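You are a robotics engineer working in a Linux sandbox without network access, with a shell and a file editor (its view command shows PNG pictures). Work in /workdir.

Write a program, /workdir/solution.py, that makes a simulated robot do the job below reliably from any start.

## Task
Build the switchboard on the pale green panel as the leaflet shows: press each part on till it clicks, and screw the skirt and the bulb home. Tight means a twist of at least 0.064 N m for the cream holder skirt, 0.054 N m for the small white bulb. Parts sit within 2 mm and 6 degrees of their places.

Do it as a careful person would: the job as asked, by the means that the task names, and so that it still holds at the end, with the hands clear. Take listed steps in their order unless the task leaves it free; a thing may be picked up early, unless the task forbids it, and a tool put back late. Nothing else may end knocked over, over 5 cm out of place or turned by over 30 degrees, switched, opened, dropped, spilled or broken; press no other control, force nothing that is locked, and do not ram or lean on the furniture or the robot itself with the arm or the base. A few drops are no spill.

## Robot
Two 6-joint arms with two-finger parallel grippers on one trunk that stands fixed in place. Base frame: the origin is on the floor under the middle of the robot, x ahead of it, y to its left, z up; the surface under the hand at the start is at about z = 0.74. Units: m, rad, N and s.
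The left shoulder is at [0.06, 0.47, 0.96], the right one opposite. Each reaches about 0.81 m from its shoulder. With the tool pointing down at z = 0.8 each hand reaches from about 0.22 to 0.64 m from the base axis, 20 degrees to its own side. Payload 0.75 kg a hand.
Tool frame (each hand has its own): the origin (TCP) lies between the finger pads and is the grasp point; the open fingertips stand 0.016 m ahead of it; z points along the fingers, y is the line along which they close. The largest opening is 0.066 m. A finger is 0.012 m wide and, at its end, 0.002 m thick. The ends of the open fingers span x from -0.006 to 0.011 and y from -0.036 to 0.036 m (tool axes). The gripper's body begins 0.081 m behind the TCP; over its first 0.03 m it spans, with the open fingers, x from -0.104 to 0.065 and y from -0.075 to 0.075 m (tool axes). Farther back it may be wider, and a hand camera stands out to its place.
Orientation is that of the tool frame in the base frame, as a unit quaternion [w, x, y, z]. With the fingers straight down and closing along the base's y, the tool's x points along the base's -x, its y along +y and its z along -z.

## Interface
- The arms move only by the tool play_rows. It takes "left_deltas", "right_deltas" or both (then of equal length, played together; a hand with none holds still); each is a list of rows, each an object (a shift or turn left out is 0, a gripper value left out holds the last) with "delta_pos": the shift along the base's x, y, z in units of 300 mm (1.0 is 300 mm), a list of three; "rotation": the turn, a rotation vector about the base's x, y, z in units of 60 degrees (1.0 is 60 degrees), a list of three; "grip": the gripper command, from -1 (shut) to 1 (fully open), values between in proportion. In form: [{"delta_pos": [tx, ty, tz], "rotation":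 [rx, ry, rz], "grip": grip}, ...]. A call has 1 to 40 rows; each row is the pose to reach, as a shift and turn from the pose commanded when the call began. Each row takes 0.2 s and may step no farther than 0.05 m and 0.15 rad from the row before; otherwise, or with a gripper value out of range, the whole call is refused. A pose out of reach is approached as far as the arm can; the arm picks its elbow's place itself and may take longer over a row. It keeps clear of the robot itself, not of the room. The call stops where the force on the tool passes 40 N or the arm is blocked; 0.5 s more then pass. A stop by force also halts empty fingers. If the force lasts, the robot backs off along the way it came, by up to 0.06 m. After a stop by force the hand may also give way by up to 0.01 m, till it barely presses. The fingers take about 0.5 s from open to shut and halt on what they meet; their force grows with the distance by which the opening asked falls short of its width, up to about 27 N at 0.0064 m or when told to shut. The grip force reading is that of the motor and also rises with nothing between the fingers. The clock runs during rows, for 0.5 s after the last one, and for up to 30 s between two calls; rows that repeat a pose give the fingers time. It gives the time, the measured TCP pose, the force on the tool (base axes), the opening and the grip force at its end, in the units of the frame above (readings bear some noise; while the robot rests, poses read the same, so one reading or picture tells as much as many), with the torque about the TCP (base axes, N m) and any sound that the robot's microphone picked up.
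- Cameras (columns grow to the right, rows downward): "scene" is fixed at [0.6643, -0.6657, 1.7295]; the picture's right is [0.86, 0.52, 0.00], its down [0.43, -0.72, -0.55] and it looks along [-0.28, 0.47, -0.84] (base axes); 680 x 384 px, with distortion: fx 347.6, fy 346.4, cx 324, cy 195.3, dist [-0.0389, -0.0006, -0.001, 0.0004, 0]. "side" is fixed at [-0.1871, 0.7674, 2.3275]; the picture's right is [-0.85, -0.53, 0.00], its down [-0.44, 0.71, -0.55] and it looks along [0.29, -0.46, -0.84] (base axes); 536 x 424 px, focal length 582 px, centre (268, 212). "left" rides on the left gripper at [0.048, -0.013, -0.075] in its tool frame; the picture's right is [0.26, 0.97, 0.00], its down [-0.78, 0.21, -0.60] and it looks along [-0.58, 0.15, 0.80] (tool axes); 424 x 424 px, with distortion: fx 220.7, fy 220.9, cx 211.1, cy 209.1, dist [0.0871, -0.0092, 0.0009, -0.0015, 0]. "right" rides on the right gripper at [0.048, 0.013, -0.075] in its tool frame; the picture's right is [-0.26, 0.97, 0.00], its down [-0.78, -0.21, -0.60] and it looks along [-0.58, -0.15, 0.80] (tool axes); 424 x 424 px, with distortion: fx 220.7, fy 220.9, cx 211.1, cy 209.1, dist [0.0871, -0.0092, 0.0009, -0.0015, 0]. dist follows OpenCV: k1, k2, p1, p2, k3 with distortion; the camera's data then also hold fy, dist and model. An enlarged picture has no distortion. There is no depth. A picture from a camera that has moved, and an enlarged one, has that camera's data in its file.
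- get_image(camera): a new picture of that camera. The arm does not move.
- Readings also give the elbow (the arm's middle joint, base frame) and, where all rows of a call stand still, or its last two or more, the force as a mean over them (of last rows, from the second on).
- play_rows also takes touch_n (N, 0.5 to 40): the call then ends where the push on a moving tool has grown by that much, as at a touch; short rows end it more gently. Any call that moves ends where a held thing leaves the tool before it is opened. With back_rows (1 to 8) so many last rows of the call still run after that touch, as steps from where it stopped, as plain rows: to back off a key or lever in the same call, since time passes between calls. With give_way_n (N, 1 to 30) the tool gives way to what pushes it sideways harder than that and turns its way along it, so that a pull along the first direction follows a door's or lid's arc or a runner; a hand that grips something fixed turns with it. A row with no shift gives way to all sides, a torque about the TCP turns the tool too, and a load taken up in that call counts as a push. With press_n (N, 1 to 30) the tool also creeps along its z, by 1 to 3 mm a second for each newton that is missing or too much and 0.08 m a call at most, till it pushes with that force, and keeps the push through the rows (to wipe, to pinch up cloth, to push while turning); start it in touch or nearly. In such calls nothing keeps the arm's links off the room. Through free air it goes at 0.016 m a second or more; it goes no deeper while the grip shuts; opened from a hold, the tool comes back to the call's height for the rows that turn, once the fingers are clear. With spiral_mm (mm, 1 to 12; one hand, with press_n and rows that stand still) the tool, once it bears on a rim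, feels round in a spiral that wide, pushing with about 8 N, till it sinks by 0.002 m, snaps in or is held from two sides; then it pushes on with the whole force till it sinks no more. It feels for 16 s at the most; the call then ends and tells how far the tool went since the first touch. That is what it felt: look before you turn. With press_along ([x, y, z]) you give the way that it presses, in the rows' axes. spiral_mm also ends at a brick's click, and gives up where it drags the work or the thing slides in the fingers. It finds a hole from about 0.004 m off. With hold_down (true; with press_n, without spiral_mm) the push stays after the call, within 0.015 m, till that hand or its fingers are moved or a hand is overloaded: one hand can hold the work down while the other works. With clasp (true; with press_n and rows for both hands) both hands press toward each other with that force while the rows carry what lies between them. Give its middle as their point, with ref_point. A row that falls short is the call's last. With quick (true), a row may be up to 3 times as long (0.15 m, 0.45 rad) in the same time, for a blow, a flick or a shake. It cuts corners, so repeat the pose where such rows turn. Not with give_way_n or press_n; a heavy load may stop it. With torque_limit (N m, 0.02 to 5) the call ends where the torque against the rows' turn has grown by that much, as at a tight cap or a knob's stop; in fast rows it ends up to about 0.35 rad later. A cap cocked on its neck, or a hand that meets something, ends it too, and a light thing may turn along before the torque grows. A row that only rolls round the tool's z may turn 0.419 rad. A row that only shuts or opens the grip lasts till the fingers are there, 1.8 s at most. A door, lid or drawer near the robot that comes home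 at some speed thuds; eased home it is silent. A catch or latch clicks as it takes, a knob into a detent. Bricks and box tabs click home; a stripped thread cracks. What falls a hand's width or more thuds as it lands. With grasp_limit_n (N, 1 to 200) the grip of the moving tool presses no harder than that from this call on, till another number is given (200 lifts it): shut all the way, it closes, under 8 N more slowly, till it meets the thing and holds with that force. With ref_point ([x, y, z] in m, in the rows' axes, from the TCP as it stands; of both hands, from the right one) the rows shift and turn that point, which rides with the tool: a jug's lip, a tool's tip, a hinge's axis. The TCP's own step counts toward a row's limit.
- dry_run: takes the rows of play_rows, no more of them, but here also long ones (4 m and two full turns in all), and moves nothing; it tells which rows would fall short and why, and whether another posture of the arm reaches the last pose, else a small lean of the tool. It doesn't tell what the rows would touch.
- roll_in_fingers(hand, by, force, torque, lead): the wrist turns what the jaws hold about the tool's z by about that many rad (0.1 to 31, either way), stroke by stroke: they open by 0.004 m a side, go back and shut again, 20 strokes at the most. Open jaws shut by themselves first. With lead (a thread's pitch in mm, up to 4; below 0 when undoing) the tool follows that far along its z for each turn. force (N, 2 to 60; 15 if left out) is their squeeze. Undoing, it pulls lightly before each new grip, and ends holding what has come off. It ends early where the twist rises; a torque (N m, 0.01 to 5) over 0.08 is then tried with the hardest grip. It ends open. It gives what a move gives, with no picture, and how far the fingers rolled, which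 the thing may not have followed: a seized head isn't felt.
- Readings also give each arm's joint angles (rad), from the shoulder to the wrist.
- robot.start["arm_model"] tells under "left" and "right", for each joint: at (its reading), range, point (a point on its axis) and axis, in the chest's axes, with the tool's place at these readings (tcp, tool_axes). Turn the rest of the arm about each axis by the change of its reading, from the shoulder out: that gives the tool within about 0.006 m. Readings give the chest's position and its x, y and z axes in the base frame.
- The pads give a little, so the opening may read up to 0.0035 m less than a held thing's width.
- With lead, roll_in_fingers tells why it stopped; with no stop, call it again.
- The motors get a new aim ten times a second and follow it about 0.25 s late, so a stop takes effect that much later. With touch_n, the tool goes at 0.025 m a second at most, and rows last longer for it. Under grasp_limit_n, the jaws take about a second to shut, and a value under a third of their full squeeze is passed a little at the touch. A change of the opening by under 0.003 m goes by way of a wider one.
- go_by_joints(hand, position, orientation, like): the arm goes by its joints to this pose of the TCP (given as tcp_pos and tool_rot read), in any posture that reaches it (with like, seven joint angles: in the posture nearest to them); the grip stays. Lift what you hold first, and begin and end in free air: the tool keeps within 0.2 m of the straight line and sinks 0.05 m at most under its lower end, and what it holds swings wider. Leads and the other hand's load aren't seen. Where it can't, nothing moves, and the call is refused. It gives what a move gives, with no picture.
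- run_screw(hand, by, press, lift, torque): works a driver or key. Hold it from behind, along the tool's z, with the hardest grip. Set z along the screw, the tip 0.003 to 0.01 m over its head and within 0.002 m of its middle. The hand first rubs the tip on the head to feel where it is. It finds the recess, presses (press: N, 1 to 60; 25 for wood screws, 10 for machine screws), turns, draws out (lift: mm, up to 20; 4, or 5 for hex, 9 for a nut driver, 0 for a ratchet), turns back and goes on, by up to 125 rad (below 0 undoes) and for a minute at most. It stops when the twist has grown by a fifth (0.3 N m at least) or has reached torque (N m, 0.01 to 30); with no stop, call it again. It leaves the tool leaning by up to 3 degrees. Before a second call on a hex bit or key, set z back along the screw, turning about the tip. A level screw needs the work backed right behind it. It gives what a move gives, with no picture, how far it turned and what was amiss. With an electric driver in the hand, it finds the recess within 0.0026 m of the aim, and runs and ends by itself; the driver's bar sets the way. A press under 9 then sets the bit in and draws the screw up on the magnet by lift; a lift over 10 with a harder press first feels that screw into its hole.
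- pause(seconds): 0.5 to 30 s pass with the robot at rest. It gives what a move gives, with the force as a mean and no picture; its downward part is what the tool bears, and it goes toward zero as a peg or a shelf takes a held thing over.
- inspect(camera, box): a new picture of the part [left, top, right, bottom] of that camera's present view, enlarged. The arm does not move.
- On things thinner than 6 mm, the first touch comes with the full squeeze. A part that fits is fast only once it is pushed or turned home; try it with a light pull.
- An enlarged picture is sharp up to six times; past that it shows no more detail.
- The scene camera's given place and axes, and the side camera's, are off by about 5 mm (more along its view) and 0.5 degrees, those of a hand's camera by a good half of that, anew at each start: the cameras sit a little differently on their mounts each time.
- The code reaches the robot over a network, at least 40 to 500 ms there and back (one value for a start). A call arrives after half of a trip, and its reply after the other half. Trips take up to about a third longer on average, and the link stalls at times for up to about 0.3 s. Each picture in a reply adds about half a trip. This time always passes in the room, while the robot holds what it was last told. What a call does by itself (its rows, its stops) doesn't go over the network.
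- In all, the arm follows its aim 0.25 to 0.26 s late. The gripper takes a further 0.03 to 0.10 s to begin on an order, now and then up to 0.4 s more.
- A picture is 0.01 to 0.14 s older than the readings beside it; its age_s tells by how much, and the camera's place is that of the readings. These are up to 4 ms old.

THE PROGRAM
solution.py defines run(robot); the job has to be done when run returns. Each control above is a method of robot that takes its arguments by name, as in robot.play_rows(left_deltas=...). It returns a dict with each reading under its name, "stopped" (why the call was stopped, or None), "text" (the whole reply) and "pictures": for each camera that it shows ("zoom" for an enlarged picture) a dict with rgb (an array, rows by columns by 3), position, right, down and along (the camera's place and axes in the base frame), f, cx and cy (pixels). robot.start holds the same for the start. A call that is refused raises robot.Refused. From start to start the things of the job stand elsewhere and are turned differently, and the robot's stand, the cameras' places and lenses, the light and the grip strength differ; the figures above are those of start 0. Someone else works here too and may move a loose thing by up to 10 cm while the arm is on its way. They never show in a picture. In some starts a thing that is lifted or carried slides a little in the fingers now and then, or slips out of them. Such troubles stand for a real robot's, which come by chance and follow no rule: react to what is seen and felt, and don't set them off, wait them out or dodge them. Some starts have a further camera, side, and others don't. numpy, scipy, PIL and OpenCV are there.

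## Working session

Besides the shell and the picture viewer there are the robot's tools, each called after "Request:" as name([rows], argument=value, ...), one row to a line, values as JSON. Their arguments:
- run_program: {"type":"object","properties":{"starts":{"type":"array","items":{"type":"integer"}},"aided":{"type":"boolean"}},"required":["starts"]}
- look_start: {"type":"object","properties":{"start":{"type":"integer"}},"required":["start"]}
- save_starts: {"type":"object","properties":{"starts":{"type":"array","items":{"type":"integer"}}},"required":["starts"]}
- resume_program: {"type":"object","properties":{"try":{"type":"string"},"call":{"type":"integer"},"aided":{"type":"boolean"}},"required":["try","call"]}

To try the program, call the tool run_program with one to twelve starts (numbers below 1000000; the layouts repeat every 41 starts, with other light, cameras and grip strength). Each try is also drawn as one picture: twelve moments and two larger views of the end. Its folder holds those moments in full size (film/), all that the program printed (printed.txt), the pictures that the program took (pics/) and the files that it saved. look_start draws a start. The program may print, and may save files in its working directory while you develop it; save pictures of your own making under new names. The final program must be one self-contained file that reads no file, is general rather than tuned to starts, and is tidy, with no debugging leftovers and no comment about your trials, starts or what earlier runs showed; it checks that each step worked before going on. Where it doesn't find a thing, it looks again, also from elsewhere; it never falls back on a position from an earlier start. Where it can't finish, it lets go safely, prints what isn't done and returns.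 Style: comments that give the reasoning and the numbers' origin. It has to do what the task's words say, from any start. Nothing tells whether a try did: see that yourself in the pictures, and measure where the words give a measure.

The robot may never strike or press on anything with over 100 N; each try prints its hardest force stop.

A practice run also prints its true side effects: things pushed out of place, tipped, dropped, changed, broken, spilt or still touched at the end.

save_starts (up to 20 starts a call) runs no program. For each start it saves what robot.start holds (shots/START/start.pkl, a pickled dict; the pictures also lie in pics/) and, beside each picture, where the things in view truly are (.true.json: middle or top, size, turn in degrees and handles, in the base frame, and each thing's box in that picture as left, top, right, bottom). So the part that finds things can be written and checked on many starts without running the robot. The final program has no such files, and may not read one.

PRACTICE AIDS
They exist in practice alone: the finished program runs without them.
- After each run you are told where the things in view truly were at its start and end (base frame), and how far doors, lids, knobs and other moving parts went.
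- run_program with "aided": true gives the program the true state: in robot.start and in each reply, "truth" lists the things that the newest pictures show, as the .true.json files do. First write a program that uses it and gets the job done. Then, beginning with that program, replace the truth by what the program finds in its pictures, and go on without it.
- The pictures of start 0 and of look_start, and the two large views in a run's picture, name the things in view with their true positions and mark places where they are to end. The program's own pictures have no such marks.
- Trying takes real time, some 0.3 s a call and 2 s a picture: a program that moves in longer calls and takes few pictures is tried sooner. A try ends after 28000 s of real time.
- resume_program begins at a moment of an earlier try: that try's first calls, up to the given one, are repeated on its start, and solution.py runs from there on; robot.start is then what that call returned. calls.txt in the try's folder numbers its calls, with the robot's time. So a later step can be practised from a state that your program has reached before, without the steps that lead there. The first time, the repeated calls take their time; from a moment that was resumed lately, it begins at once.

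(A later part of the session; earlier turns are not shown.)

```bash
cd /workdir && cat src/e_room.py src/f_fit.py src/g_plan.py
```

```text
# ---------------------------------------------------------------------------------------------
# Clearances
# ---------------------------------------------------------------------------------------------

def box_points(low, high, spacing):
    """Points on the faces of a box."""
    axes = [np.linspace(a, b, int(np.ceil((b - a) / spacing)) + 1) for a, b in zip(low, high)]
    points = np.stack(np.meshgrid(*axes, indexing="ij"), -1).reshape(-1, 3)
    return points[((points == low) | (points == high)).any(1)]


def finger_points():
    points = []
    for z in (16, 13, 10, 7, 4, 0, -4, -8, -13, -18, -24, -30, -37, -45, -53, -64):
        left, right, inner, outer = finger_section(z)
        for x in np.linspace(left, right, 3 if z > -10 else 5):
            points += [(x, inner, z), (x, outer, z)]
    return np.array(points) * MM


FINGER = finger_points()
# Rail, motor, the camera housings on either side, and the wrist (tool frame, mm).
HAND_BODY = np.vstack([box_points(low, high, 16) for low, high in (
    ((-22, -75, -100), (22, 75, -77)), ((-39, -25, -135), (29, 25, -85)),
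    ((-105, -23, -135), (-58, 23, -91)), ((36, -25, -94), (61, 25, -70)),
    ((-40, -40, -200), (40, 40, -168)))]) * MM


def fingers_at(opening):
    one = FINGER + [0, opening / 2, 0]
    return np.vstack([one, one * [1, -1, 1]])


def hand_at(opening):
    return np.vstack([fingers_at(opening), HAND_BODY])


def clearance(poses, points, solids, enough=0.03):
    """For each pose, the least distance of the points that it carries from the solids."""
    poses = np.asarray(poses).reshape(-1, 4, 4)
    least = np.full(len(poses), float(enough))
    if not len(poses):
        return least
    # Points are taken in small bunches, and only bunches near a solid are looked at closely.
    _, bunch = np.unique(np.floor(points / 0.045), axis=0, return_inverse=True)
    members = [points[bunch.ravel() == k] for k in range(bunch.max() + 1)]
    middles = np.array([m.mean(0) for m in members])
    radii = np.array([np.linalg.norm(m - c, axis=1).max() for m, c in zip(members, middles)])
    placed = carry(poses, middles)
    for solid in solids:
        near = solid.distance(placed) - radii < least[:, None]
        for k in np.flatnonzero(near.any(0)):
            which = np.flatnonzero(near[:, k])
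            closest = solid.distance(carry(poses[which], members[k])).min(1)
            least[which] = np.minimum(least[which], closest)
    return least


def aimed_poses(arm, target, distances, rng, count=2500, widest=55 * DEG):
    """Joint angles from which the hand's camera sees the target just beyond the fingertips.

    Also gives the tool poses and the lines of sight.
    """
    azimuth, slant = rng.uniform(-np.pi, np.pi, count), widest * rng.uniform(0, 1, count)
    sight_turn = spin(2, azimuth) @ spin(1, -slant) @ spin(2, rng.uniform(-np.pi, np.pi, count))
    # This line of sight, 12 degrees from the fingers' own direction, is free of them.
    rotation = sight_turn @ DOWNWARD @ spin(1, 12 * DEG)
    sight = -sight_turn[..., 2]
    eye = target - sight * rng.uniform(*distances, (count, 1))
    tools = frame(rotation, eye - rotation @ arm.mount[:3, 3])
    q = arm.joints_for(tools)
    good = (arm.room(q) > 0.02) & (np.abs(q[:, 3]) < 1.4)
    return q[good], tools[good], sight[good]


# What stands fixed round the panel: corners in its frame (mm), from pictures laid on that frame.
FIXTURES = {"table": ((-900, -1200, -200), (900, 1200, -23)),
            "board": ((-95, -524, -40), (195, 316, -14)),
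            "corner blocks": ((-72, -243, -30), (131, 36, -1)),
            "panel": ((-62, -233, -30), (121, 26, 0)),
            "rims": ((-55, -223, 0), (111, 15, 4.2)),
            "nest 1": ((16, 141, -20), (69, 167, -8)),
            "nest 2": ((16, 208, -20), (69, 234, -8)),
            "cup": ((123, -409, -20), (161, -371, 4.5))}
TABLE_CORNERS = np.array([(-172, -700), (420, 495)]) * MM
# The robot's stand and the arms' feet, grown by the room that the robot itself keeps from them.
STAND = [Solid(np.eye(4), (-0.4, -0.8, 0), (0.19, 0.8, 0.835)),
         Solid(np.eye(4), (-0.09, 0.32, 0), (0.21, 0.62, 0.86), True),
         Solid(np.eye(4), (-0.09, -0.62, 0), (0.21, -0.32, 0.86), True)]
# The leaflet is an A3 sheet that leans back by 30 degrees behind the board, turned a little.
LEAFLET = Shape(sweep(["white", (0, 0, 0), (0.6, 210, 0), (0.6, 210, 297), (0, 0, 297)]))


def leaflet_pose(panel, yaw=0.0, ahead=254 * MM):
    return panel @ frame(spin(2, yaw) @ spin(1, 30 * DEG), (ahead, -0.087, -0.019))


class Thing:
    """A part that has been seen."""

    def __init__(self, name, kind, pose, quality=1.0):
        self.name, self.kind, self.pose, self.quality = name, kind, pose, quality
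        self.seated = False

    @property
    def middle(self):
        return carry(self.pose, self.kind.shape.middle[None])[0]

    @property
    def corners(self):
        return carry(self.pose, self.kind.shape.corners)


class Room:
    """All that is known to stand on the table."""

    def __init__(self, panel):
        self.panel, self.things = panel, []
        # Until it has been measured, the leaflet is taken to stand 30 mm nearer than usual.
        self.leaflet = leaflet_pose(panel, ahead=224 * MM)

    def fixtures(self):
        return {name: Solid(self.panel, np.array(low) * MM, np.array(high) * MM, name == "cup")
                for name, (low, high) in FIXTURES.items()}

    def solids(self, arm, without=None):
        """What this arm has to keep clear of, the other arm's parking place included."""
        ys = sorted(-arm.side * np.array([0.4, 0.8]))
        return (list(self.fixtures().values()) + STAND
                + [Solid(np.eye(4), (-0.1, ys[0], 0.93), (0.44, ys[1], 1.5)),
                   Solid(self.leaflet, (-0.001, -0.212, -0.01), (0.1, 0.212, 0.3))]
                + [s for t in self.things if t is not without for s in t.kind.solids(t.pose)])

    def floor(self, points):
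        """The height of what bears a part above each of the points."""
        local = (points - self.panel[:3, 3]) @ self.panel[:3, :3] / MM
        heights = np.full(points.shape[:-1], -np.inf)
        for name, (low, high) in FIXTURES.items():
            over = ((local[..., :2] > low[:2]) & (local[..., :2] < high[:2])).all(-1)
            if name in ("table", "board", "panel"):
                heights = np.where(over, np.maximum(heights, high[2]), heights)
        return self.panel[2, 3] + heights * MM

    def screens(self, without=None):
        """The faces of the leaflet and of the seated parts, which hide what is behind them."""
        return np.vstack([carry_faces(self.leaflet, LEAFLET.faces)]
                         + [carry_faces(t.pose, t.kind.shape.faces) for t in self.things
                            if t.seated and t is not without])
# ---------------------------------------------------------------------------------------------
# Fitting a shape to the edges in pictures
# ---------------------------------------------------------------------------------------------

def slopes(view):
    """The picture's structure tensor, on a scale that gives dark things their contrast too."""
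    if not hasattr(view, "tensor"):
        light = cv2.GaussianBlur(np.log(view.rgb.astype(np.float32) + 14), (0, 0), 1.1)
        gx, gy = (cv2.Sobel(light, -1, k, 1 - k) / 8 for k in (1, 0))
        view.tensor = np.dstack([(gx * gx).mean(2), (gx * gy).mean(2), (gy * gy).mean(2)])
    return view.tensor


def match_edges(shape, pose, view, blur, screens):
    """Compare the shape's outline with the picture, looking some `blur` metres to each side.

    Gives for each sample that should show: its point, the direction in which it can be told
    to move, how far the picture's edge lies that way, its weight, and how well it is found.
    """
    ids, marks = shape.outline(carry(inverse(pose), view.eye[None])[0])
    points, ways = carry(pose, shape.edge_points[ids]), shape.edge_ways[ids] @ pose[:3, :3].T
    pixels, depth = view.project(points)
    keep = view.contains(pixels, 4) & ~hidden(points, view.eye, screens)
    if keep.sum() < 6:
        return None
    points, ways, pixels, depth = points[keep], ways[keep], pixels[keep], depth[keep]
    across = np.cross(unit(points - view.eye), ways)
    weights = marks[keep] * shape.edge_lengths[ids[keep]] * np.linalg.norm(across, axis=1)
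    across = unit(across)
    run = unit(view.project(points + 1e-4 * ways)[0] - pixels)
    normal = np.c_[-run[:, 1], run[:, 0]]
    scale = ((view.project(points + 1e-4 * across)[0] - pixels) * normal).sum(1) / 1e-4
    normal, scale = normal * np.sign(scale)[:, None], np.maximum(np.abs(scale), 1)
    width = np.maximum(blur * scale, 0.8)[:, None]
    reach = int(min(2.6 * np.median(width), 60)) + 2
    steps = np.arange(-reach, reach + 1)
    line = (pixels[:, None] + steps[:, None] * normal[:, None]).astype(np.float32)
    xx, xy, yy = np.moveaxis(cv2.remap(slopes(view), line, None, cv2.INTER_LINEAR), -1, 0)
    nx, ny = normal[:, :1], normal[:, 1:]
    power = np.maximum(xx * nx * nx + 2 * xy * nx * ny + yy * ny * ny, 1e-10)
    slope = np.sqrt(power)
    before, here, after = slope[:, :-2], slope[:, 1:-1], slope[:, 2:]
    offsets = steps[1:-1] + 0.5 * (before - after) / np.minimum(before - 2 * here + after, -1e-6)
    # An edge counts by its slope (0.015 a pixel is thrice the grain) and if it runs the right way.
    strength = ((here >= before) & (here > after)) * here ** 2 / (here ** 2 + 0.015 ** 2)
    strength *= np.minimum(power / (xx + yy + 1e-10), 1)[:, 1:-1] ** 5
    belief = strength * np.exp(-0.5 * (offsets / width) ** 2)
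    found = belief.max(1)
    belief *= strength * np.sqrt(here)
    shifts = (belief * offsets).sum(1) / (belief.sum(1) + 1e-9) / scale
    return points, across, shifts, weights, found


def fit(shape, pose, views, doubt, screens=None, blurs=(2.0, 1.5, 1.0, 0.7, 0.5, 0.35, 0.3), prior=None):
    """Move a shape onto the edges in the views; gives its pose and the share of edges found.

    `doubt` is the 6 x 6 covariance (shift of the middle, turn) of the prior pose, which is the
    starting pose unless given. `screens` holds, for each view, the faces that hide things.
    """
    prior = pose if prior is None else prior
    screens = screens or [view.screens for view in views]
    stiffness, share = np.linalg.inv(doubt), 0.0
    # Each camera's own place is uncertain too, so each view may see the shape a little shifted.
    for view in views:
        view.shift = np.zeros(3)
    for blur in np.array(blurs) * MM:
        middle = carry(pose, shape.middle[None])[0]
        astray = np.r_[middle - carry(prior, shape.middle[None])[0],
                       turn_vector(pose[:3, :3] @ prior[:3, :3].T)]
        matrix, pull, seen, due, terms = stiffness.copy(), -stiffness @ astray, 0.0, 1e-9, []
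        for view, screen in zip(views, screens):
            matched = match_edges(shape, shifted(pose, view.shift), view, blur, screen)
            if matched is None:
                continue
            points, across, shifts, weights, found = matched
            seen, due = seen + weights @ found, due + weights.sum()
            rows = np.c_[across, np.cross(points - view.shift - middle, across)]
            # Each 8 mm of edge counts as one measurement, good to about the blur.
            weighted = rows.T * weights * found / (8 * MM) / (0.2 * MM + 0.6 * blur) ** 2
            own, own_pull = weighted @ rows, weighted @ (shifts + across @ view.shift)
            give = np.linalg.inv(own[:3, :3] + np.eye(3) / view.doubt ** 2)
            matrix += own - own[:, :3] @ give @ own[:3]
            pull += own_pull - own[:, :3] @ give @ own_pull[:3]
            terms.append((view, give @ own_pull[:3], give @ own[:3]))
        step = np.linalg.solve(matrix, pull)
        for view, shift, slope in terms:
            view.shift = shift - slope @ step
        rotation = turn(step[3:])
        pose, share = frame(rotation, middle + step[:3] - rotation @ middle) @ pose, seen / due
    return pose, share
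# ---------------------------------------------------------------------------------------------
# Planning grasps
# ---------------------------------------------------------------------------------------------

# The middle of the patch on which the fingertips bear (tool frame).
PINCH = np.array([2.5, 0, 11]) * MM
# How much wider than the part the fingers stand to take it, and to let it go in its seat.
TAKING_GAP, LEAVING_GAP = 11 * MM, 5 * MM
# What setting a part down and taking it again costs, in the units of rate_poses.
REGRASP = 7.0


class Grasps:
    """Ways to hold a kind of part: tool poses in its frame, with their widths and costs.

    The part's own symmetry gives the rest of them, such as those with the hand turned round.
    """

    def __init__(self, kind):
        half_x, half_y, low, high = kind.band
        heights = np.linspace(low + 4.5 * MM, high - 3 * MM, 3 if high - low > 10 * MM else 2)
        faces = [(0, half_y, half_x), (np.pi / 2, half_x, half_y)][:2 if len(kind.turns) == 2 else 1]
        rows = []
        for (azimuth, half, length), lean, z in itertools.product(faces, np.arange(-180, 180, 7.5), heights):
            rotation = spin(2, azimuth) @ spin(1, lean * DEG) @ DOWNWARD
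            for aside in (0,) if kind.shape.rounded else (0, -0.45 * length, 0.45 * length):
                point = spin(2, azimuth) @ [aside, 0, z]
                # A deep grip across the narrow side, over the middle, is the steadiest.
                cost = (z - heights[0]) / (12 * MM) + 2.5 * (aside != 0) + 0.8 * (half > length)
                rows.append((frame(rotation, point - rotation @ PINCH), 2 * half, cost))
        self.poses, self.widths, self.costs = map(np.array, zip(*rows))
        keep = self.widths + TAKING_GAP <= FULL_OPENING
        for width in np.unique(self.widths):
            which = self.widths == width
            own = clearance(self.poses[which], hand_at(width + 4 * MM), kind.solids(np.eye(4)))
            keep[which] &= own > 0.8 * MM
        self.poses, self.widths, self.costs = self.poses[keep], self.widths[keep], self.costs[keep]


def way_out(tools):
    """The direction nearest to straight up along which open fingers leave what is between them."""
    closing = tools[..., :3, 1]
    return unit(UP - closing * closing[..., 2:])


def rate_poses(arm, tools, openings, solids):
    """What working at each of the tool poses costs; infinite where the arm or hand can't be."""
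    costs = np.full(len(tools), np.inf)
    # Beyond 60 degrees of lean the hand meets the table, and so it does rolled by 40 degrees.
    ids = np.flatnonzero((tools[:, 2, 2] < -0.47) & (np.abs(tools[:, 2, 1]) < 0.64))
    q = arm.joints_for(tools[ids])
    room = np.minimum(arm.room(q), arm.room(arm.joints_for(shifted(tools[ids], 0.03 * UP))) + 0.02)
    fits = (room > 0.02) & (np.abs(q[:, 3]) < 1.9)
    ids, q, room = ids[fits], q[fits], room[fits]
    # Near a straight elbow or wrist the arm is less exact and reads more friction.
    costs[ids] = (3 * (1 + tools[ids, 2, 2]) + 12 * tools[ids, 2, 1] ** 2 + 0.4 * q[:, 3] ** 2
                  + 8 * np.maximum(0.15 - room, 0) + 6 * np.maximum(0.55 - q[:, 4], 0)
                  + 4 * np.maximum(1.0 - q[:, 2], 0))
    body = clearance(tools[ids], HAND_BODY, solids, 16 * MM)
    costs[ids] += np.where(body > 4 * MM, 3 * (1 - body / (16 * MM)) ** 2, np.inf)
    ids = ids[np.isfinite(costs[ids])]
    for opening in np.unique(openings[ids]):
        which = ids[openings[ids] == opening]
        tips = clearance(tools[which], fingers_at(opening), solids, 5 * MM)
        costs[which] += np.where(tips > 0.8 * MM, 4 * (1 - tips / (5 * MM)) ** 2, np.inf)
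    return costs


def rate_places(arm, kind, places, grasps, widths, extra, solids):
    """For each place of a part and each grasp: the least cost, and the part's pose that has it."""
    poses = places[:, None] @ kind.turns
    tools = poses[:, :, None] @ grasps
    openings = np.broadcast_to(widths + extra, tools.shape[:3]).ravel()
    costs = rate_poses(arm, tools.reshape(-1, 4, 4), openings, solids).reshape(tools.shape[:3])
    return costs.min(1), np.take_along_axis(poses, costs.argmin(1)[..., None, None], 1)
```

```bash
cd /workdir && cat src/f_find.py dev/harness.py dev/m_ins.py dev/det0.py build.py
```

```text
# ---------------------------------------------------------------------------------------------
# Finding parts by their colours
# ---------------------------------------------------------------------------------------------

# Colours as (log green, log red/green, log blue/green), counted from those of the board's wood,
# which takes out exposure and colour cast. Each has its middle on faces that look up, and its
# spread: to the dark side (shade), to the bright side, and in hue.
GROUNDS = {"board": ((0, 0, 0), (0.55, 0.2, 0.05)), "table": ((-0.21, -0.4, 0.15), (0.55, 0.25, 0.06)),
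           "panel": ((0.39, -0.24, 0.2), (0.5, 0.12, 0.04)), "cup": ((-0.25, 0.1, -0.05), (0.6, 0.15, 0.05))}
PAINTS = {"black": ((-0.9, -0.14, 0.25), (1.2, 0.3, 0.1)), "white": ((0.45, -0.13, 0.22), (0.5, 0.3, 0.06)),
          "grey": ((0.25, -0.16, 0.26), (0.5, 0.25, 0.06)), "cream": ((0.44, -0.1, 0.14), (0.45, 0.3, 0.05)),
          "brown": ((-0.6, 0.27, -0.05), (0.7, 0.3, 0.08)), "red": ((-0.9, 1.05, 0.12), (0.9, 0.5, 0.3)),
          "blue": ((-0.05, -0.58, 0.65), (0.6, 0.3, 0.15)), "steel": ((-0.05, -0.12, 0.22), (0.5, 0.5, 0.08)),
          "brass": ((0.2, 0.12, -0.45), (0.7, 0.4, 0.2))}
# Paints that make up one blob, and the main colours of the parts that such a blob may be.
FAMILIES = ((("black", "steel"), ("black",)), (("brown",), ("brown",)), (("red",), ("red",)),
            (("white", "grey", "cream", "blue", "brass"), ("white", "grey", "cream", "steel")))


def likeness(colours, middle, spread):
    off = colours - np.array(middle, np.float32)
    light = off[..., 0] / np.where(off[..., 0] < 0, spread[0], spread[1])
    return np.exp(-0.5 * (light ** 2 + (off[..., 1] ** 2 + off[..., 2] ** 2) / spread[2] ** 2))


def paint_odds(view, room):
    """For each paint a half-size map: 1 where a pixel has it, -1 where not, 0 where unknown."""
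    logs = np.log(cv2.resize(view.rgb.astype(np.float32), None, fx=0.5, fy=0.5,
                             interpolation=cv2.INTER_AREA) + 4)
    colours = np.dstack([logs[..., 1], logs[..., 0] - logs[..., 1], logs[..., 2] - logs[..., 1]])
    pixels = np.moveaxis(np.indices(logs.shape[:2])[::-1], 0, -1).reshape(-1, 2) * 2 + 0.5
    ground = view.on_level(pixels, BOARD_Z)
    local = carry(inverse(room.panel), ground)[:, :2]
    known = ((local > TABLE_CORNERS[0]) & (local < TABLE_CORNERS[1])).all(1)
    known &= ~hidden(ground, view.eye, np.vstack([view.screens, room.screens()]))
    known, near, expected = known.reshape(logs.shape[:2]), {}, np.zeros_like(colours)
    fixtures = room.fixtures()
    for name in ("table", "board", "panel"):
        flat = np.c_[ground[:, :2], np.full(len(ground), fixtures[name].pose[2, 3])]
        beyond = fixtures[name].distance(flat).reshape(known.shape)
        expected[beyond < 0], near[name] = GROUNDS[name][0], beyond < 25 * MM
    near["cup"] = near["board"]
    # The light's own colour is what most of the ground agrees on; it may drift over the picture.
    surplus = colours - expected
    cast = np.median(surplus[known], 0) if known.any() else np.zeros(3, np.float32)
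    for reach in (80, 80, 30):
        weight = (likeness(surplus - cast, (0, 0, 0), (0.25, 0.25, 0.06)) * known).astype(np.float32)
        total = cv2.blur(np.dstack([surplus * weight[..., None], weight]), (2 * reach + 1,) * 2)
        cast = (total[..., :3] + 0.02 * cast) / (total[..., 3:] + 0.02)
    colours -= cast
    bare = np.max([likeness(colours, *GROUNDS[name]) * near[name] for name in GROUNDS], 0) + 0.04
    odds = [0.6 * likeness(colours, *PAINTS[name]) for name in PAINTS]
    return np.array([(paint - bare) / (paint + bare) * known for paint in odds], np.float32)


def paint_gain(shape, poses, views):
    """For each pose, the area (a view) in which the pictures have the shape's paints, less the rest."""
    paints = np.array([list(PAINTS).index(colour) for colour in shape.spot_colours])
    # Sides take on the colour of the ground, so they count half.
    trust = 0.75 + 0.25 * np.clip(2 * poses[:, 2, :3] @ shape.spot_normals.T - 1, -1, 1)
    points, gain = carry(poses, shape.spots), 0.0
    for view in views:
        toward = ((view.eye - poses[:, :3, 3])[:, None] @ poses[:, :3, :3])[:, 0]
        sizes = shape.spot_sizes[(toward @ DIRECTIONS.T).argmax(1)]
        pixels = view.project(points)[0]
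        column, row = np.moveaxis((np.clip(pixels, 0, view.size - 1) / 2).astype(int), -1, 0)
        gain = gain + (sizes * trust * view.odds[paints, row, column] * view.contains(pixels)).sum(1)
    return gain / len(views)


def resting(shape, rotations, places, room):
    """Poses with the shape's middle over the places (x, y) and its lowest point on the floor."""
    heights = (shape.corners - shape.middle) @ rotations[:, 2].T
    middles = np.c_[places, np.zeros(len(places))]
    middles[:, 2] = room.floor(middles) - heights.min(0)
    return frame(rotations, middles - rotations @ shape.middle)


def paint_search(kind, rest, spots, views, room, rng):
    """The best pose by paint for one way of lying, with the middle near one of the spots (x, y)."""
    count = 80 if kind.shape.rounded and rest[2, 2] ** 2 > 0.9 else 260
    # A guess is x, y, yaw, and two small tilts.
    guesses = np.c_[spots[rng.integers(len(spots), size=count)], rng.uniform(-np.pi, np.pi, count),
                    np.zeros((count, 2))]
    for spread in (1, 0.6, 0.35, 0):
        rotations = spin(2, guesses[:, 2]) @ spin(0, guesses[:, 3]) @ spin(1, guesses[:, 4]) @ rest
        poses = resting(kind.shape, rotations, guesses[:, :2], room)
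        gains = paint_gain(kind.shape, poses, views) * (1 - 0.3 * (guesses[:, 3:] ** 2).sum(1))
        best = np.argsort(-gains)[:5]
        jitter = rng.normal(size=(60, 5)) * [3 * MM, 3 * MM, 0.2, 0.15, 0.15] * spread
        guesses = np.vstack([guesses[best], np.repeat(guesses[best], 12, 0) + jitter])
    return gains[best[0]], poses[best[0]]


def lying_doubt(shift, rise, tilt, yaw):
    return np.diag([shift * MM, shift * MM, rise * MM, tilt * DEG, tilt * DEG, yaw * DEG]) ** 2


def refine(kind, pose, views, room, blurs=(2.5, 2, 1.5, 1.2, 1, 0.7, 0.5, 0.4)):
    """Fit a loose part to the edges: flat on its floor, unless a tilted pose fits plainly better."""
    shape, screens = kind.shape, [np.vstack([v.screens, room.screens()]) for v in views]
    free, free_share = fit(shape, pose, views, lying_doubt(5, 4, 14, 15), screens, blurs)
    up = free[2, :3]
    turned = (np.array(kind.rests)[:, None] @ kind.turns[:, :3, :3])[:, :, 2].reshape(-1, 3)
    level = turned[(turned @ up).argmax()]
    if shape.rounded:
        level = np.r_[unit(up[:2]) * np.linalg.norm(level[:2]), level[2]]
    righting = unit(np.cross(level, up)) * angle_between(level, up)
    middle = carry(free, shape.middle[None])[:, :2]
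    flat = resting(shape, (free[:3, :3] @ turn(righting))[None], middle, room)[0]
    flat, flat_share = fit(shape, flat, views, lying_doubt(5, 1.2, 0.5, 15), screens, blurs[2:])
    return (free, free_share) if free_share > flat_share + 0.04 else (flat, flat_share)


def views_on(point, views, most=3):
    """Those of the views that show the point, the most central first."""
    showing = [(np.abs(v.project(point)[0] - v.size / 2).max(), k) for k, v in enumerate(views)
               if v.contains(v.project(point)[0], 4) and not hidden(point[None], v.eye, v.screens)[0]]
    return [views[k] for _, k in sorted(showing)[:most]]


def identify(spots, area, names, views, room, kinds, rng):
    """The thing that best explains a blob whose pixels lie over the spots, or None."""
    tries = []
    for name in names:
        kind = kinds[name]
        if 0.25 * area < kind.shape.spot_sizes.sum(1).max() < 9 * area:
            tries += [(*paint_search(kind, rest, spots, views, room, rng), name) for rest in kind.rests]
    tries.sort(key=lambda entry: -entry[0])
    best, best_score = None, 0
    for gain, pose, name in tries[:7]:
        if gain <= max(0.6 * tries[0][0], 0):
            break
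        shape = kinds[name].shape
        pose, share = refine(kinds[name], pose, views, room)
        gain = paint_gain(shape, pose[None], views)[0]
        # Most parts stand upright, which decides between poses that look alike.
        score = gain * share ** 1.5 * (1 + 0.06 * pose[2, 2])
        if score > best_score:
            purity = gain / shape.spot_sizes.sum(1).mean()
            best, best_score = Thing(name, kinds[name], pose, share * min(purity / 0.4, 1)), score
    return best


def blobs(view, paints):
    """Pixels (of the full picture) of each patch that has one of the paints."""
    odds = view.odds[[list(PAINTS).index(paint) for paint in paints]].max(0)
    mask = (cv2.GaussianBlur(odds, (0, 0), 1.2) > 0.25).astype(np.uint8)
    for contour in cv2.findContours(mask, cv2.RETR_EXTERNAL, cv2.CHAIN_APPROX_SIMPLE)[0]:
        filled = cv2.drawContours(np.zeros_like(mask), [contour], 0, 1, -1)
        yield np.argwhere(filled)[:, ::-1] * 2 + 0.5


def find_things(views, room, kinds, rng, near=None, within=np.inf):
    """The loose parts that the views show, optionally only those within some distance of a point."""
    patches, found = [], []
    for view in views:
        view.odds = paint_odds(view, room)
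        for paints, colours in FAMILIES:
            names = [name for name, kind in kinds.items() if kind.colour in colours]
            patches += [(view, pixels, names) for pixels in blobs(view, paints)]
    # A second round takes up what is left of blobs in which two parts touch.
    for view, pixels, names in sorted(patches, key=lambda patch: -len(patch[1])) * 2:
        whole = len(pixels)
        for thing in found:
            hull = cv2.convexHull(view.project(thing.corners)[0].astype(np.float32))
            cover = cv2.fillConvexPoly(np.zeros(view.size[::-1], np.uint8), hull.astype(np.int32), 1)
            cover = cv2.dilate(cover, np.ones((7, 7), np.uint8))
            pixels = pixels[cover[pixels[:, 1].astype(int), pixels[:, 0].astype(int)] == 0]
        points = view.on_level(pixels, BOARD_Z + 12 * MM)
        if near is not None:
            points = points[np.linalg.norm((points - near)[:, :2], axis=1) < within]
        if len(points) < max(8, 0.15 * whole):
            continue
        middle = points.mean(0)
        area = len(points) * (2 * np.linalg.norm(middle - view.eye) / view.f) ** 2
        # The smallest part, a bush, shows 150 square mm.
        if area < 60 * MM ** 2:
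            continue
        chosen = [view] + [v for v in views_on(middle, views) if v is not view][:2]
        spots = middle + (points - middle) * rng.uniform(0, 1, (len(points), 1))
        spots = spots[:, :2] + rng.normal(size=(len(spots), 2)) * 3 * MM
        thing = identify(spots, area, names, chosen, room, kinds, rng)
        if thing and thing.quality > 0.3 and not any(overlap(thing, other) for other in found):
            found.append(thing)
    return found


def overlap(a, b):
    """Whether two things claim the same room."""
    return any(solid.distance(carry(one.pose, one.kind.shape.spots)).min() < -3 * MM
               or solid.distance(one.middle) < 0
               for one, other in ((a, b), (b, a)) for solid in other.kind.solids(other.pose))


def find_leaflet(views, panel):
    """The leaflet's pose from its edges, or None."""
    fits = [fit(LEAFLET, leaflet_pose(panel, yaw * DEG), views, lying_doubt(15, 2, 1.5, 5),
                blurs=(10, 8, 6, 6, 4, 3, 2, 1, 0.7)) for yaw in (-9, -4.5, 0, 4.5, 9)]
    pose, share = max(fits, key=lambda entry: entry[1])
    return pose if share > 0.55 else None
import pickle,time,os,sys
np.set_printoptions(precision=2,suppress=True,linewidth=200)
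NAMES={'black circuit breaker':'breaker','white fuse base':'white base','brown fuse base':'brown base','white fuse carrier':'white carrier','brown fuse carrier':'brown carrier','cream light switch':'switch','rubber cable bush':'bush','pilot lamp body':'lamp body','red lamp lens':'lens','grey fan regulator':'regulator','black regulator knob':'knob','outlet contact base':'outlet base','white outlet cover':'cover'}
LOG=open('log.txt','w')
def log(*a): print(*a,file=LOG,flush=True)
def dbt(t,r): return np.diag(np.r_[np.ones(3)*t*MM,np.ones(3)*r*DEG])**2
def draw(shape,pose,v,name=None,S=424,im=None):
    if im is None: im=cv2.resize(v.rgb,(S,S),interpolation=cv2.INTER_AREA)
    pose=shifted(pose,getattr(v,'shift',0))
    ids,m=shape.outline(carry(inverse(pose),v.eye[None])[0]); p=carry(pose,shape.edge_points[ids]); k=~hidden(p,v.eye,v.screens)
    u=(v.project(p[k])[0]+.5)*im.shape[0]/424-.5
    for a,w in zip(u,m[k]): cv2.circle(im,tuple(np.round(a.clip(-999,999)*16).astype(int)),12,(255,0,255) if w>.5 else (0,255,255),-1,cv2.LINE_AA,4)
    if name: cv2.imwrite('ov_'+name+'.png',im[...,::-1])
    return im
def extra(reply):
    return [l for l in reply['text'].split('\n') if not l.startswith(('left_','right_','chest','time')) and 'joints allow' not in l]
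def setup(robot,hands=('right','left')):
    rng=np.random.default_rng(1)
    A={h:Arm(robot,h) for h in('left','right')}
    park={h:a.joints_for(frame(spin(2,a.side*.3)@DOWNWARD,[.30,a.side*.55,1.0])) for h,a in A.items()}
    for h,a in A.items(): a.jump(park[h])
    r=A[hands[0]]; O=None
    for y in (0,-.12,.12):
        C=np.array([.44,y,PANEL_Z]); q,T,s=aimed_poses(r,C,(.3,.36),rng); k=(np.abs(q-r.q).sum(1)*.2+s[:,2]).argmin()
        r.follow(r.joint_line(r.q,q[k])); v=r.look(C+np.array([[a*.12,b*.2,0] for a in(-1,1) for b in(-1,1)]),1); m=match_dots(v)
        if m: O=(v.on_level(m[1],PANEL_Z)-DOTS[m[0]]).mean(0); break
    C=O+[.02,-.1,0]; corners=C+np.array([[a*.085,b*.125,0] for a in(-1,1) for b in(-1,1)]); S=[]
    for h in hands:
        a=A[h]; q,T,s=aimed_poses(a,C,(.21,.36),rng,6000); q=q[(T[:,2,3]>.88)&(T[:,0,3]<C[0]+.06)&(T[:,1,3]*a.side>-.28)]
        pick=[0]
        for i in range(11): pick.append(np.linalg.norm((q[:,None]-q[pick])*[3,3,2,1.5,1.5,.5],axis=2).min(1).argmax())
        q=q[pick]; q=q[np.argsort(q[:,5])]
        if abs(q[0,5]-a.q[5])>abs(q[-1,5]-a.q[5]): q=q[::-1]
        for g in q:
            a.follow(a.joint_line(a.q,g),rest=2); v=a.look(corners,1.0); m=match_dots(v)
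            if m: S.append((a,v,*m))
        a.follow(a.joint_line(a.q,park[h]))
    P,e=calibrate(S); print('cal',len(S),P[:3,3]*1e3,turn_vector(P[:3,:3])/DEG,e*1e3)
    return A,park,P,rng,S
def dump(A,**k):
    pickle.dump(({h:{n:x for n,x in a.__dict__.items() if n not in('robot','reply')} for h,a in A.items()},k),open('state.pkl','wb'))
def restore(robot,path):
    d,k=pickle.load(open(path,'rb')); A={}
    for h,x in d.items(): a=A[h]=Arm.__new__(Arm); a.__dict__.update(x); a.robot=robot
    return A,k
def grip_for(w): return float(np.clip(2*w/FULL_OPENING-1,-1,1))
def up(a,h=.06):
    q=a.q.copy(); q[1]-=h/np.hypot(*(a.pose[:2,3]-a.shoulder[:2])); return q
def go(a,T,grip=None):
    g=a.joints_for(T); h=g.copy(); h[1]-=.08; u=up(a,.04); a.follow(a.joint_line(a.q,u)+a.joint_line(u,h)+a.joint_line(h,g),grip=grip)
def inhand(a,K,held,name):
    v=a.look(carry(a.pose@held,K.shape.corners),1.35); v.doubt=.3*MM
    R=v.tool[:3,:3]; D=np.zeros((6,6)); D[:3,:3]=R@np.diag([2,.7,2])**2@R.T*MM**2; D[3:,3:]=R@np.diag([2,6,2])**2@R.T*DEG**2
    p,sh=fit(K.shape,v.tool@held,[v],D,blurs=(2,2,1.5,1,.7,.5,.35,.3,.2)); draw(K.shape,p,v,name); new=inverse(v.tool)@shifted(p,v.shift)
    log(name,'share %.2f'%sh,(carry(new,K.shape.middle[None])-carry(held,K.shape.middle[None]))*1e3,turn_vector(new[:3,:3]@held[:3,:3].T)/DEG,'w %.1f'%(a.width*1e3),a.squeeze); return new
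def run(robot):
    A,park,P,rng,S=setup(robot,('left',)); a=A['left']; KINDS=part_kinds(); things=[]
    pickle.dump((P,[v.__dict__ for _,v,_,_ in S]),open('cal.pkl','wb'))
    for t in robot.start['truth']:
        K=KINDS[NAMES[t['name']]]; R=spin(2,(t['yaw']+90)*DEG); things.append([NAMES[t['name']],K,frame(R,t['centre']-R@K.shape.middle)])
    for n,(i,seat,z0) in enumerate(((6,'switch 1',0),(1,'white base',0),(2,'white base',8),(8,'bush 1',0))):
        name,K,pose=things[i]; G=Grasps(K); seat=P@frame(position=np.r_[SEATS[seat],z0]*MM)
        solids=list(fixtures(P).values())+STAND+[s for j,t in enumerate(things) if j!=i for s in t[1].solids(t[2])]
        t0=time.time(); c0,p0=rate_places(a,K,pose[None],G.poses,G.widths,TAKING_GAP,solids); c1,p1=rate_places(a,K,seat[None],G.poses,G.widths,LEAVING_GAP,solids)
        g=(c0[0]+c1[0]+G.costs).argmin(); pose,seat,gp,w=p0[0,g],p1[0,g],G.poses[g],G.widths[g]
        log('====',name,len(G.poses),c0[0,g],c1[0,g],G.costs[g],'lean',angle_between(gp[:3,2],-UP)/DEG,np.sign(gp[2,0]),'pinch',carry(gp,PINCH[None])*1e3,'w',w,time.time()-t0)
        go(a,shifted(pose@gp,.04*UP),grip_for(w+TAKING_GAP)); v=a.look(carry(pose,K.shape.corners),1.5); v.doubt=.2*MM
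        new,sh=fit(K.shape,pose,[v],np.diag(np.r_[4*MM,4*MM,1.5*MM,np.array([1,1,5])*DEG])**2,blurs=(3,3,2,2,1.5,1,.7,.5,.35,.3)); draw(K.shape,new,v,'%d_a'%n); log('hover',sh,(new-pose)[:3,3]*1e3,a.width); pose=new
        T=pose@gp; a.move(shifted(T,.02*UP)); a.move(T,step=.008); log('at',(a.pose-T)[:3,3]*1e3); a.settle(T); log('at',(a.pose-T)[:3,3]*1e3,a.force)
        a.play([a.aim]*2,[-1,-1]); held=inverse(a.pose)@pose; log('closed',a.width,a.squeeze,a.force,extra(a.reply))
        a.move(shifted(a.pose,.04*UP)); held=inhand(a,K,held,'%d_b'%n)
        T=seat@inverse(held); go(a,shifted(T,.04*UP)); held=inhand(a,K,held,'%d_c'%n); T=seat@inverse(held)
        H=shifted(T,(.008+(.007 if z0 else 0))*UP); a.move(H,step=.01); a.settle(H); held=inhand(a,K,held,'%d_d'%n); T=seat@inverse(held)
        def state(tag):
            d=inverse(seat)@a.pose@held; log(tag,d[:3,3]*1e3,turn_vector(d[:3,:3])/DEG,a.force,'%.1f'%(a.width*1e3),extra(a.reply))
        state('hover')
        for z in np.arange(6+(7 if z0 else 0),-.1,-2): a.follow([a.joints_for(shifted(T,z*MM*UP))],rest=0); state('z%d'%z)
        q=a.joints_for(T); J=a.jacobian(q); base=a.aim.copy()
        for F in range(3,34,3):
            aim=base+J[:3].T@(-F*UP)/STIFFNESS; st=a.play([aim]); state('F%d'%F)
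            if st or extra(a.reply): break
        a.play([base]); state('relax'); held=inhand(a,K,held,'%d_e'%n); state('seen')
        a.play([a.aim],[grip_for(w+LEAVING_GAP)]); log('open',a.width); a.move(shifted(a.pose,.04*UP),step=.01)
        v=a.look(carry(seat,K.shape.corners),1.8); new,sh=fit(K.shape,seat,[v],dbt(2,3)); draw(K.shape,new,v,'%d_f'%n); d=inverse(seat)@new; log('after',sh,d[:3,3]*1e3,turn_vector(d[:3,:3])/DEG); things[i][2]=seat
from fit2 import *
import lib
K=part_kinds(); rng=np.random.default_rng(0)
def check(found,truth,out=print):
    used=set(); off=[]
    for t in truth:
        n=NAMES[t['name']]; d=[np.linalg.norm(f.middle-t['centre']) for f in found]; k=int(np.argmin(d)); f=found[k]; tilt=angle_between(f.pose[:3,2],UP)/DEG
        if d[k]>.02: out('  MISSED',n,t['centre'],t['tilt']); continue
        used.add(k); dt=abs(tilt-t['tilt'])
        if n=='bush': dt=min(dt,abs(180-tilt-t['tilt']))
        if f.name!=n or dt>7 or f.quality<.5 or d[k]>.009: out('  ',n,t['tilt'],'->',f.name,'%.0f q%.2f'%(tilt,f.quality),(f.middle-t['centre'])*1e3)
    out('   others:',[(f.name,'%.0f q%.2f'%(angle_between(f.pose[:3,2],UP)/DEG,f.quality),tuple(f.middle.round(3).tolist())) for k,f in enumerate(found) if k not in used])
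if __name__=='__main__':
  for r in sys.argv[1:]:
    d=pickle.load(open('/workdir/runs/%s/data.pkl'%r,'rb')); room=Room(d['P']); V=[mk(v) for v in d['survey']]
    for v in V: v.doubt=1.2*MM
    t0=time.time(); room.leaflet=find_leaflet(V,room.panel); t1=time.time(); found=find_things(V,room,K,rng); print(r,'time',t1-t0,time.time()-t1); check(found,d['truth'])
    ims=[]
    for v in V:
        im=v.rgb.copy()
        for f in found:
            if v.contains(v.project(f.middle)[0],-30): draw(f.kind.shape,f.pose,v,im=im)
        o=v.odds; m=np.dstack([np.maximum(o[4],o[5]),o[[1,2,3,6,8]].max(0),o[0]]).clip(0,1)*255; m[o[0]==0]=60
        ims+=[cv2.resize(im,(212,212),interpolation=cv2.INTER_AREA),m.astype(np.uint8)]
    save('a.png',grid(ims,8))
import glob,sys
src=''.join(open(f).read().rstrip('\n')+'\n\n\n' for f in sorted(glob.glob('/workdir/src/*.py'))).rstrip('\n')+'\n'
open('/workdir/dev/lib.py','w').write(src)
if len(sys.argv)>1: src+='\n\n'+open('/workdir/dev/harness.py').read()+''.join('\n\n'+open(f).read() for f in sys.argv[1:])
open('/workdir/solution.py','w').write(src); compile(src,'solution.py','exec')
```

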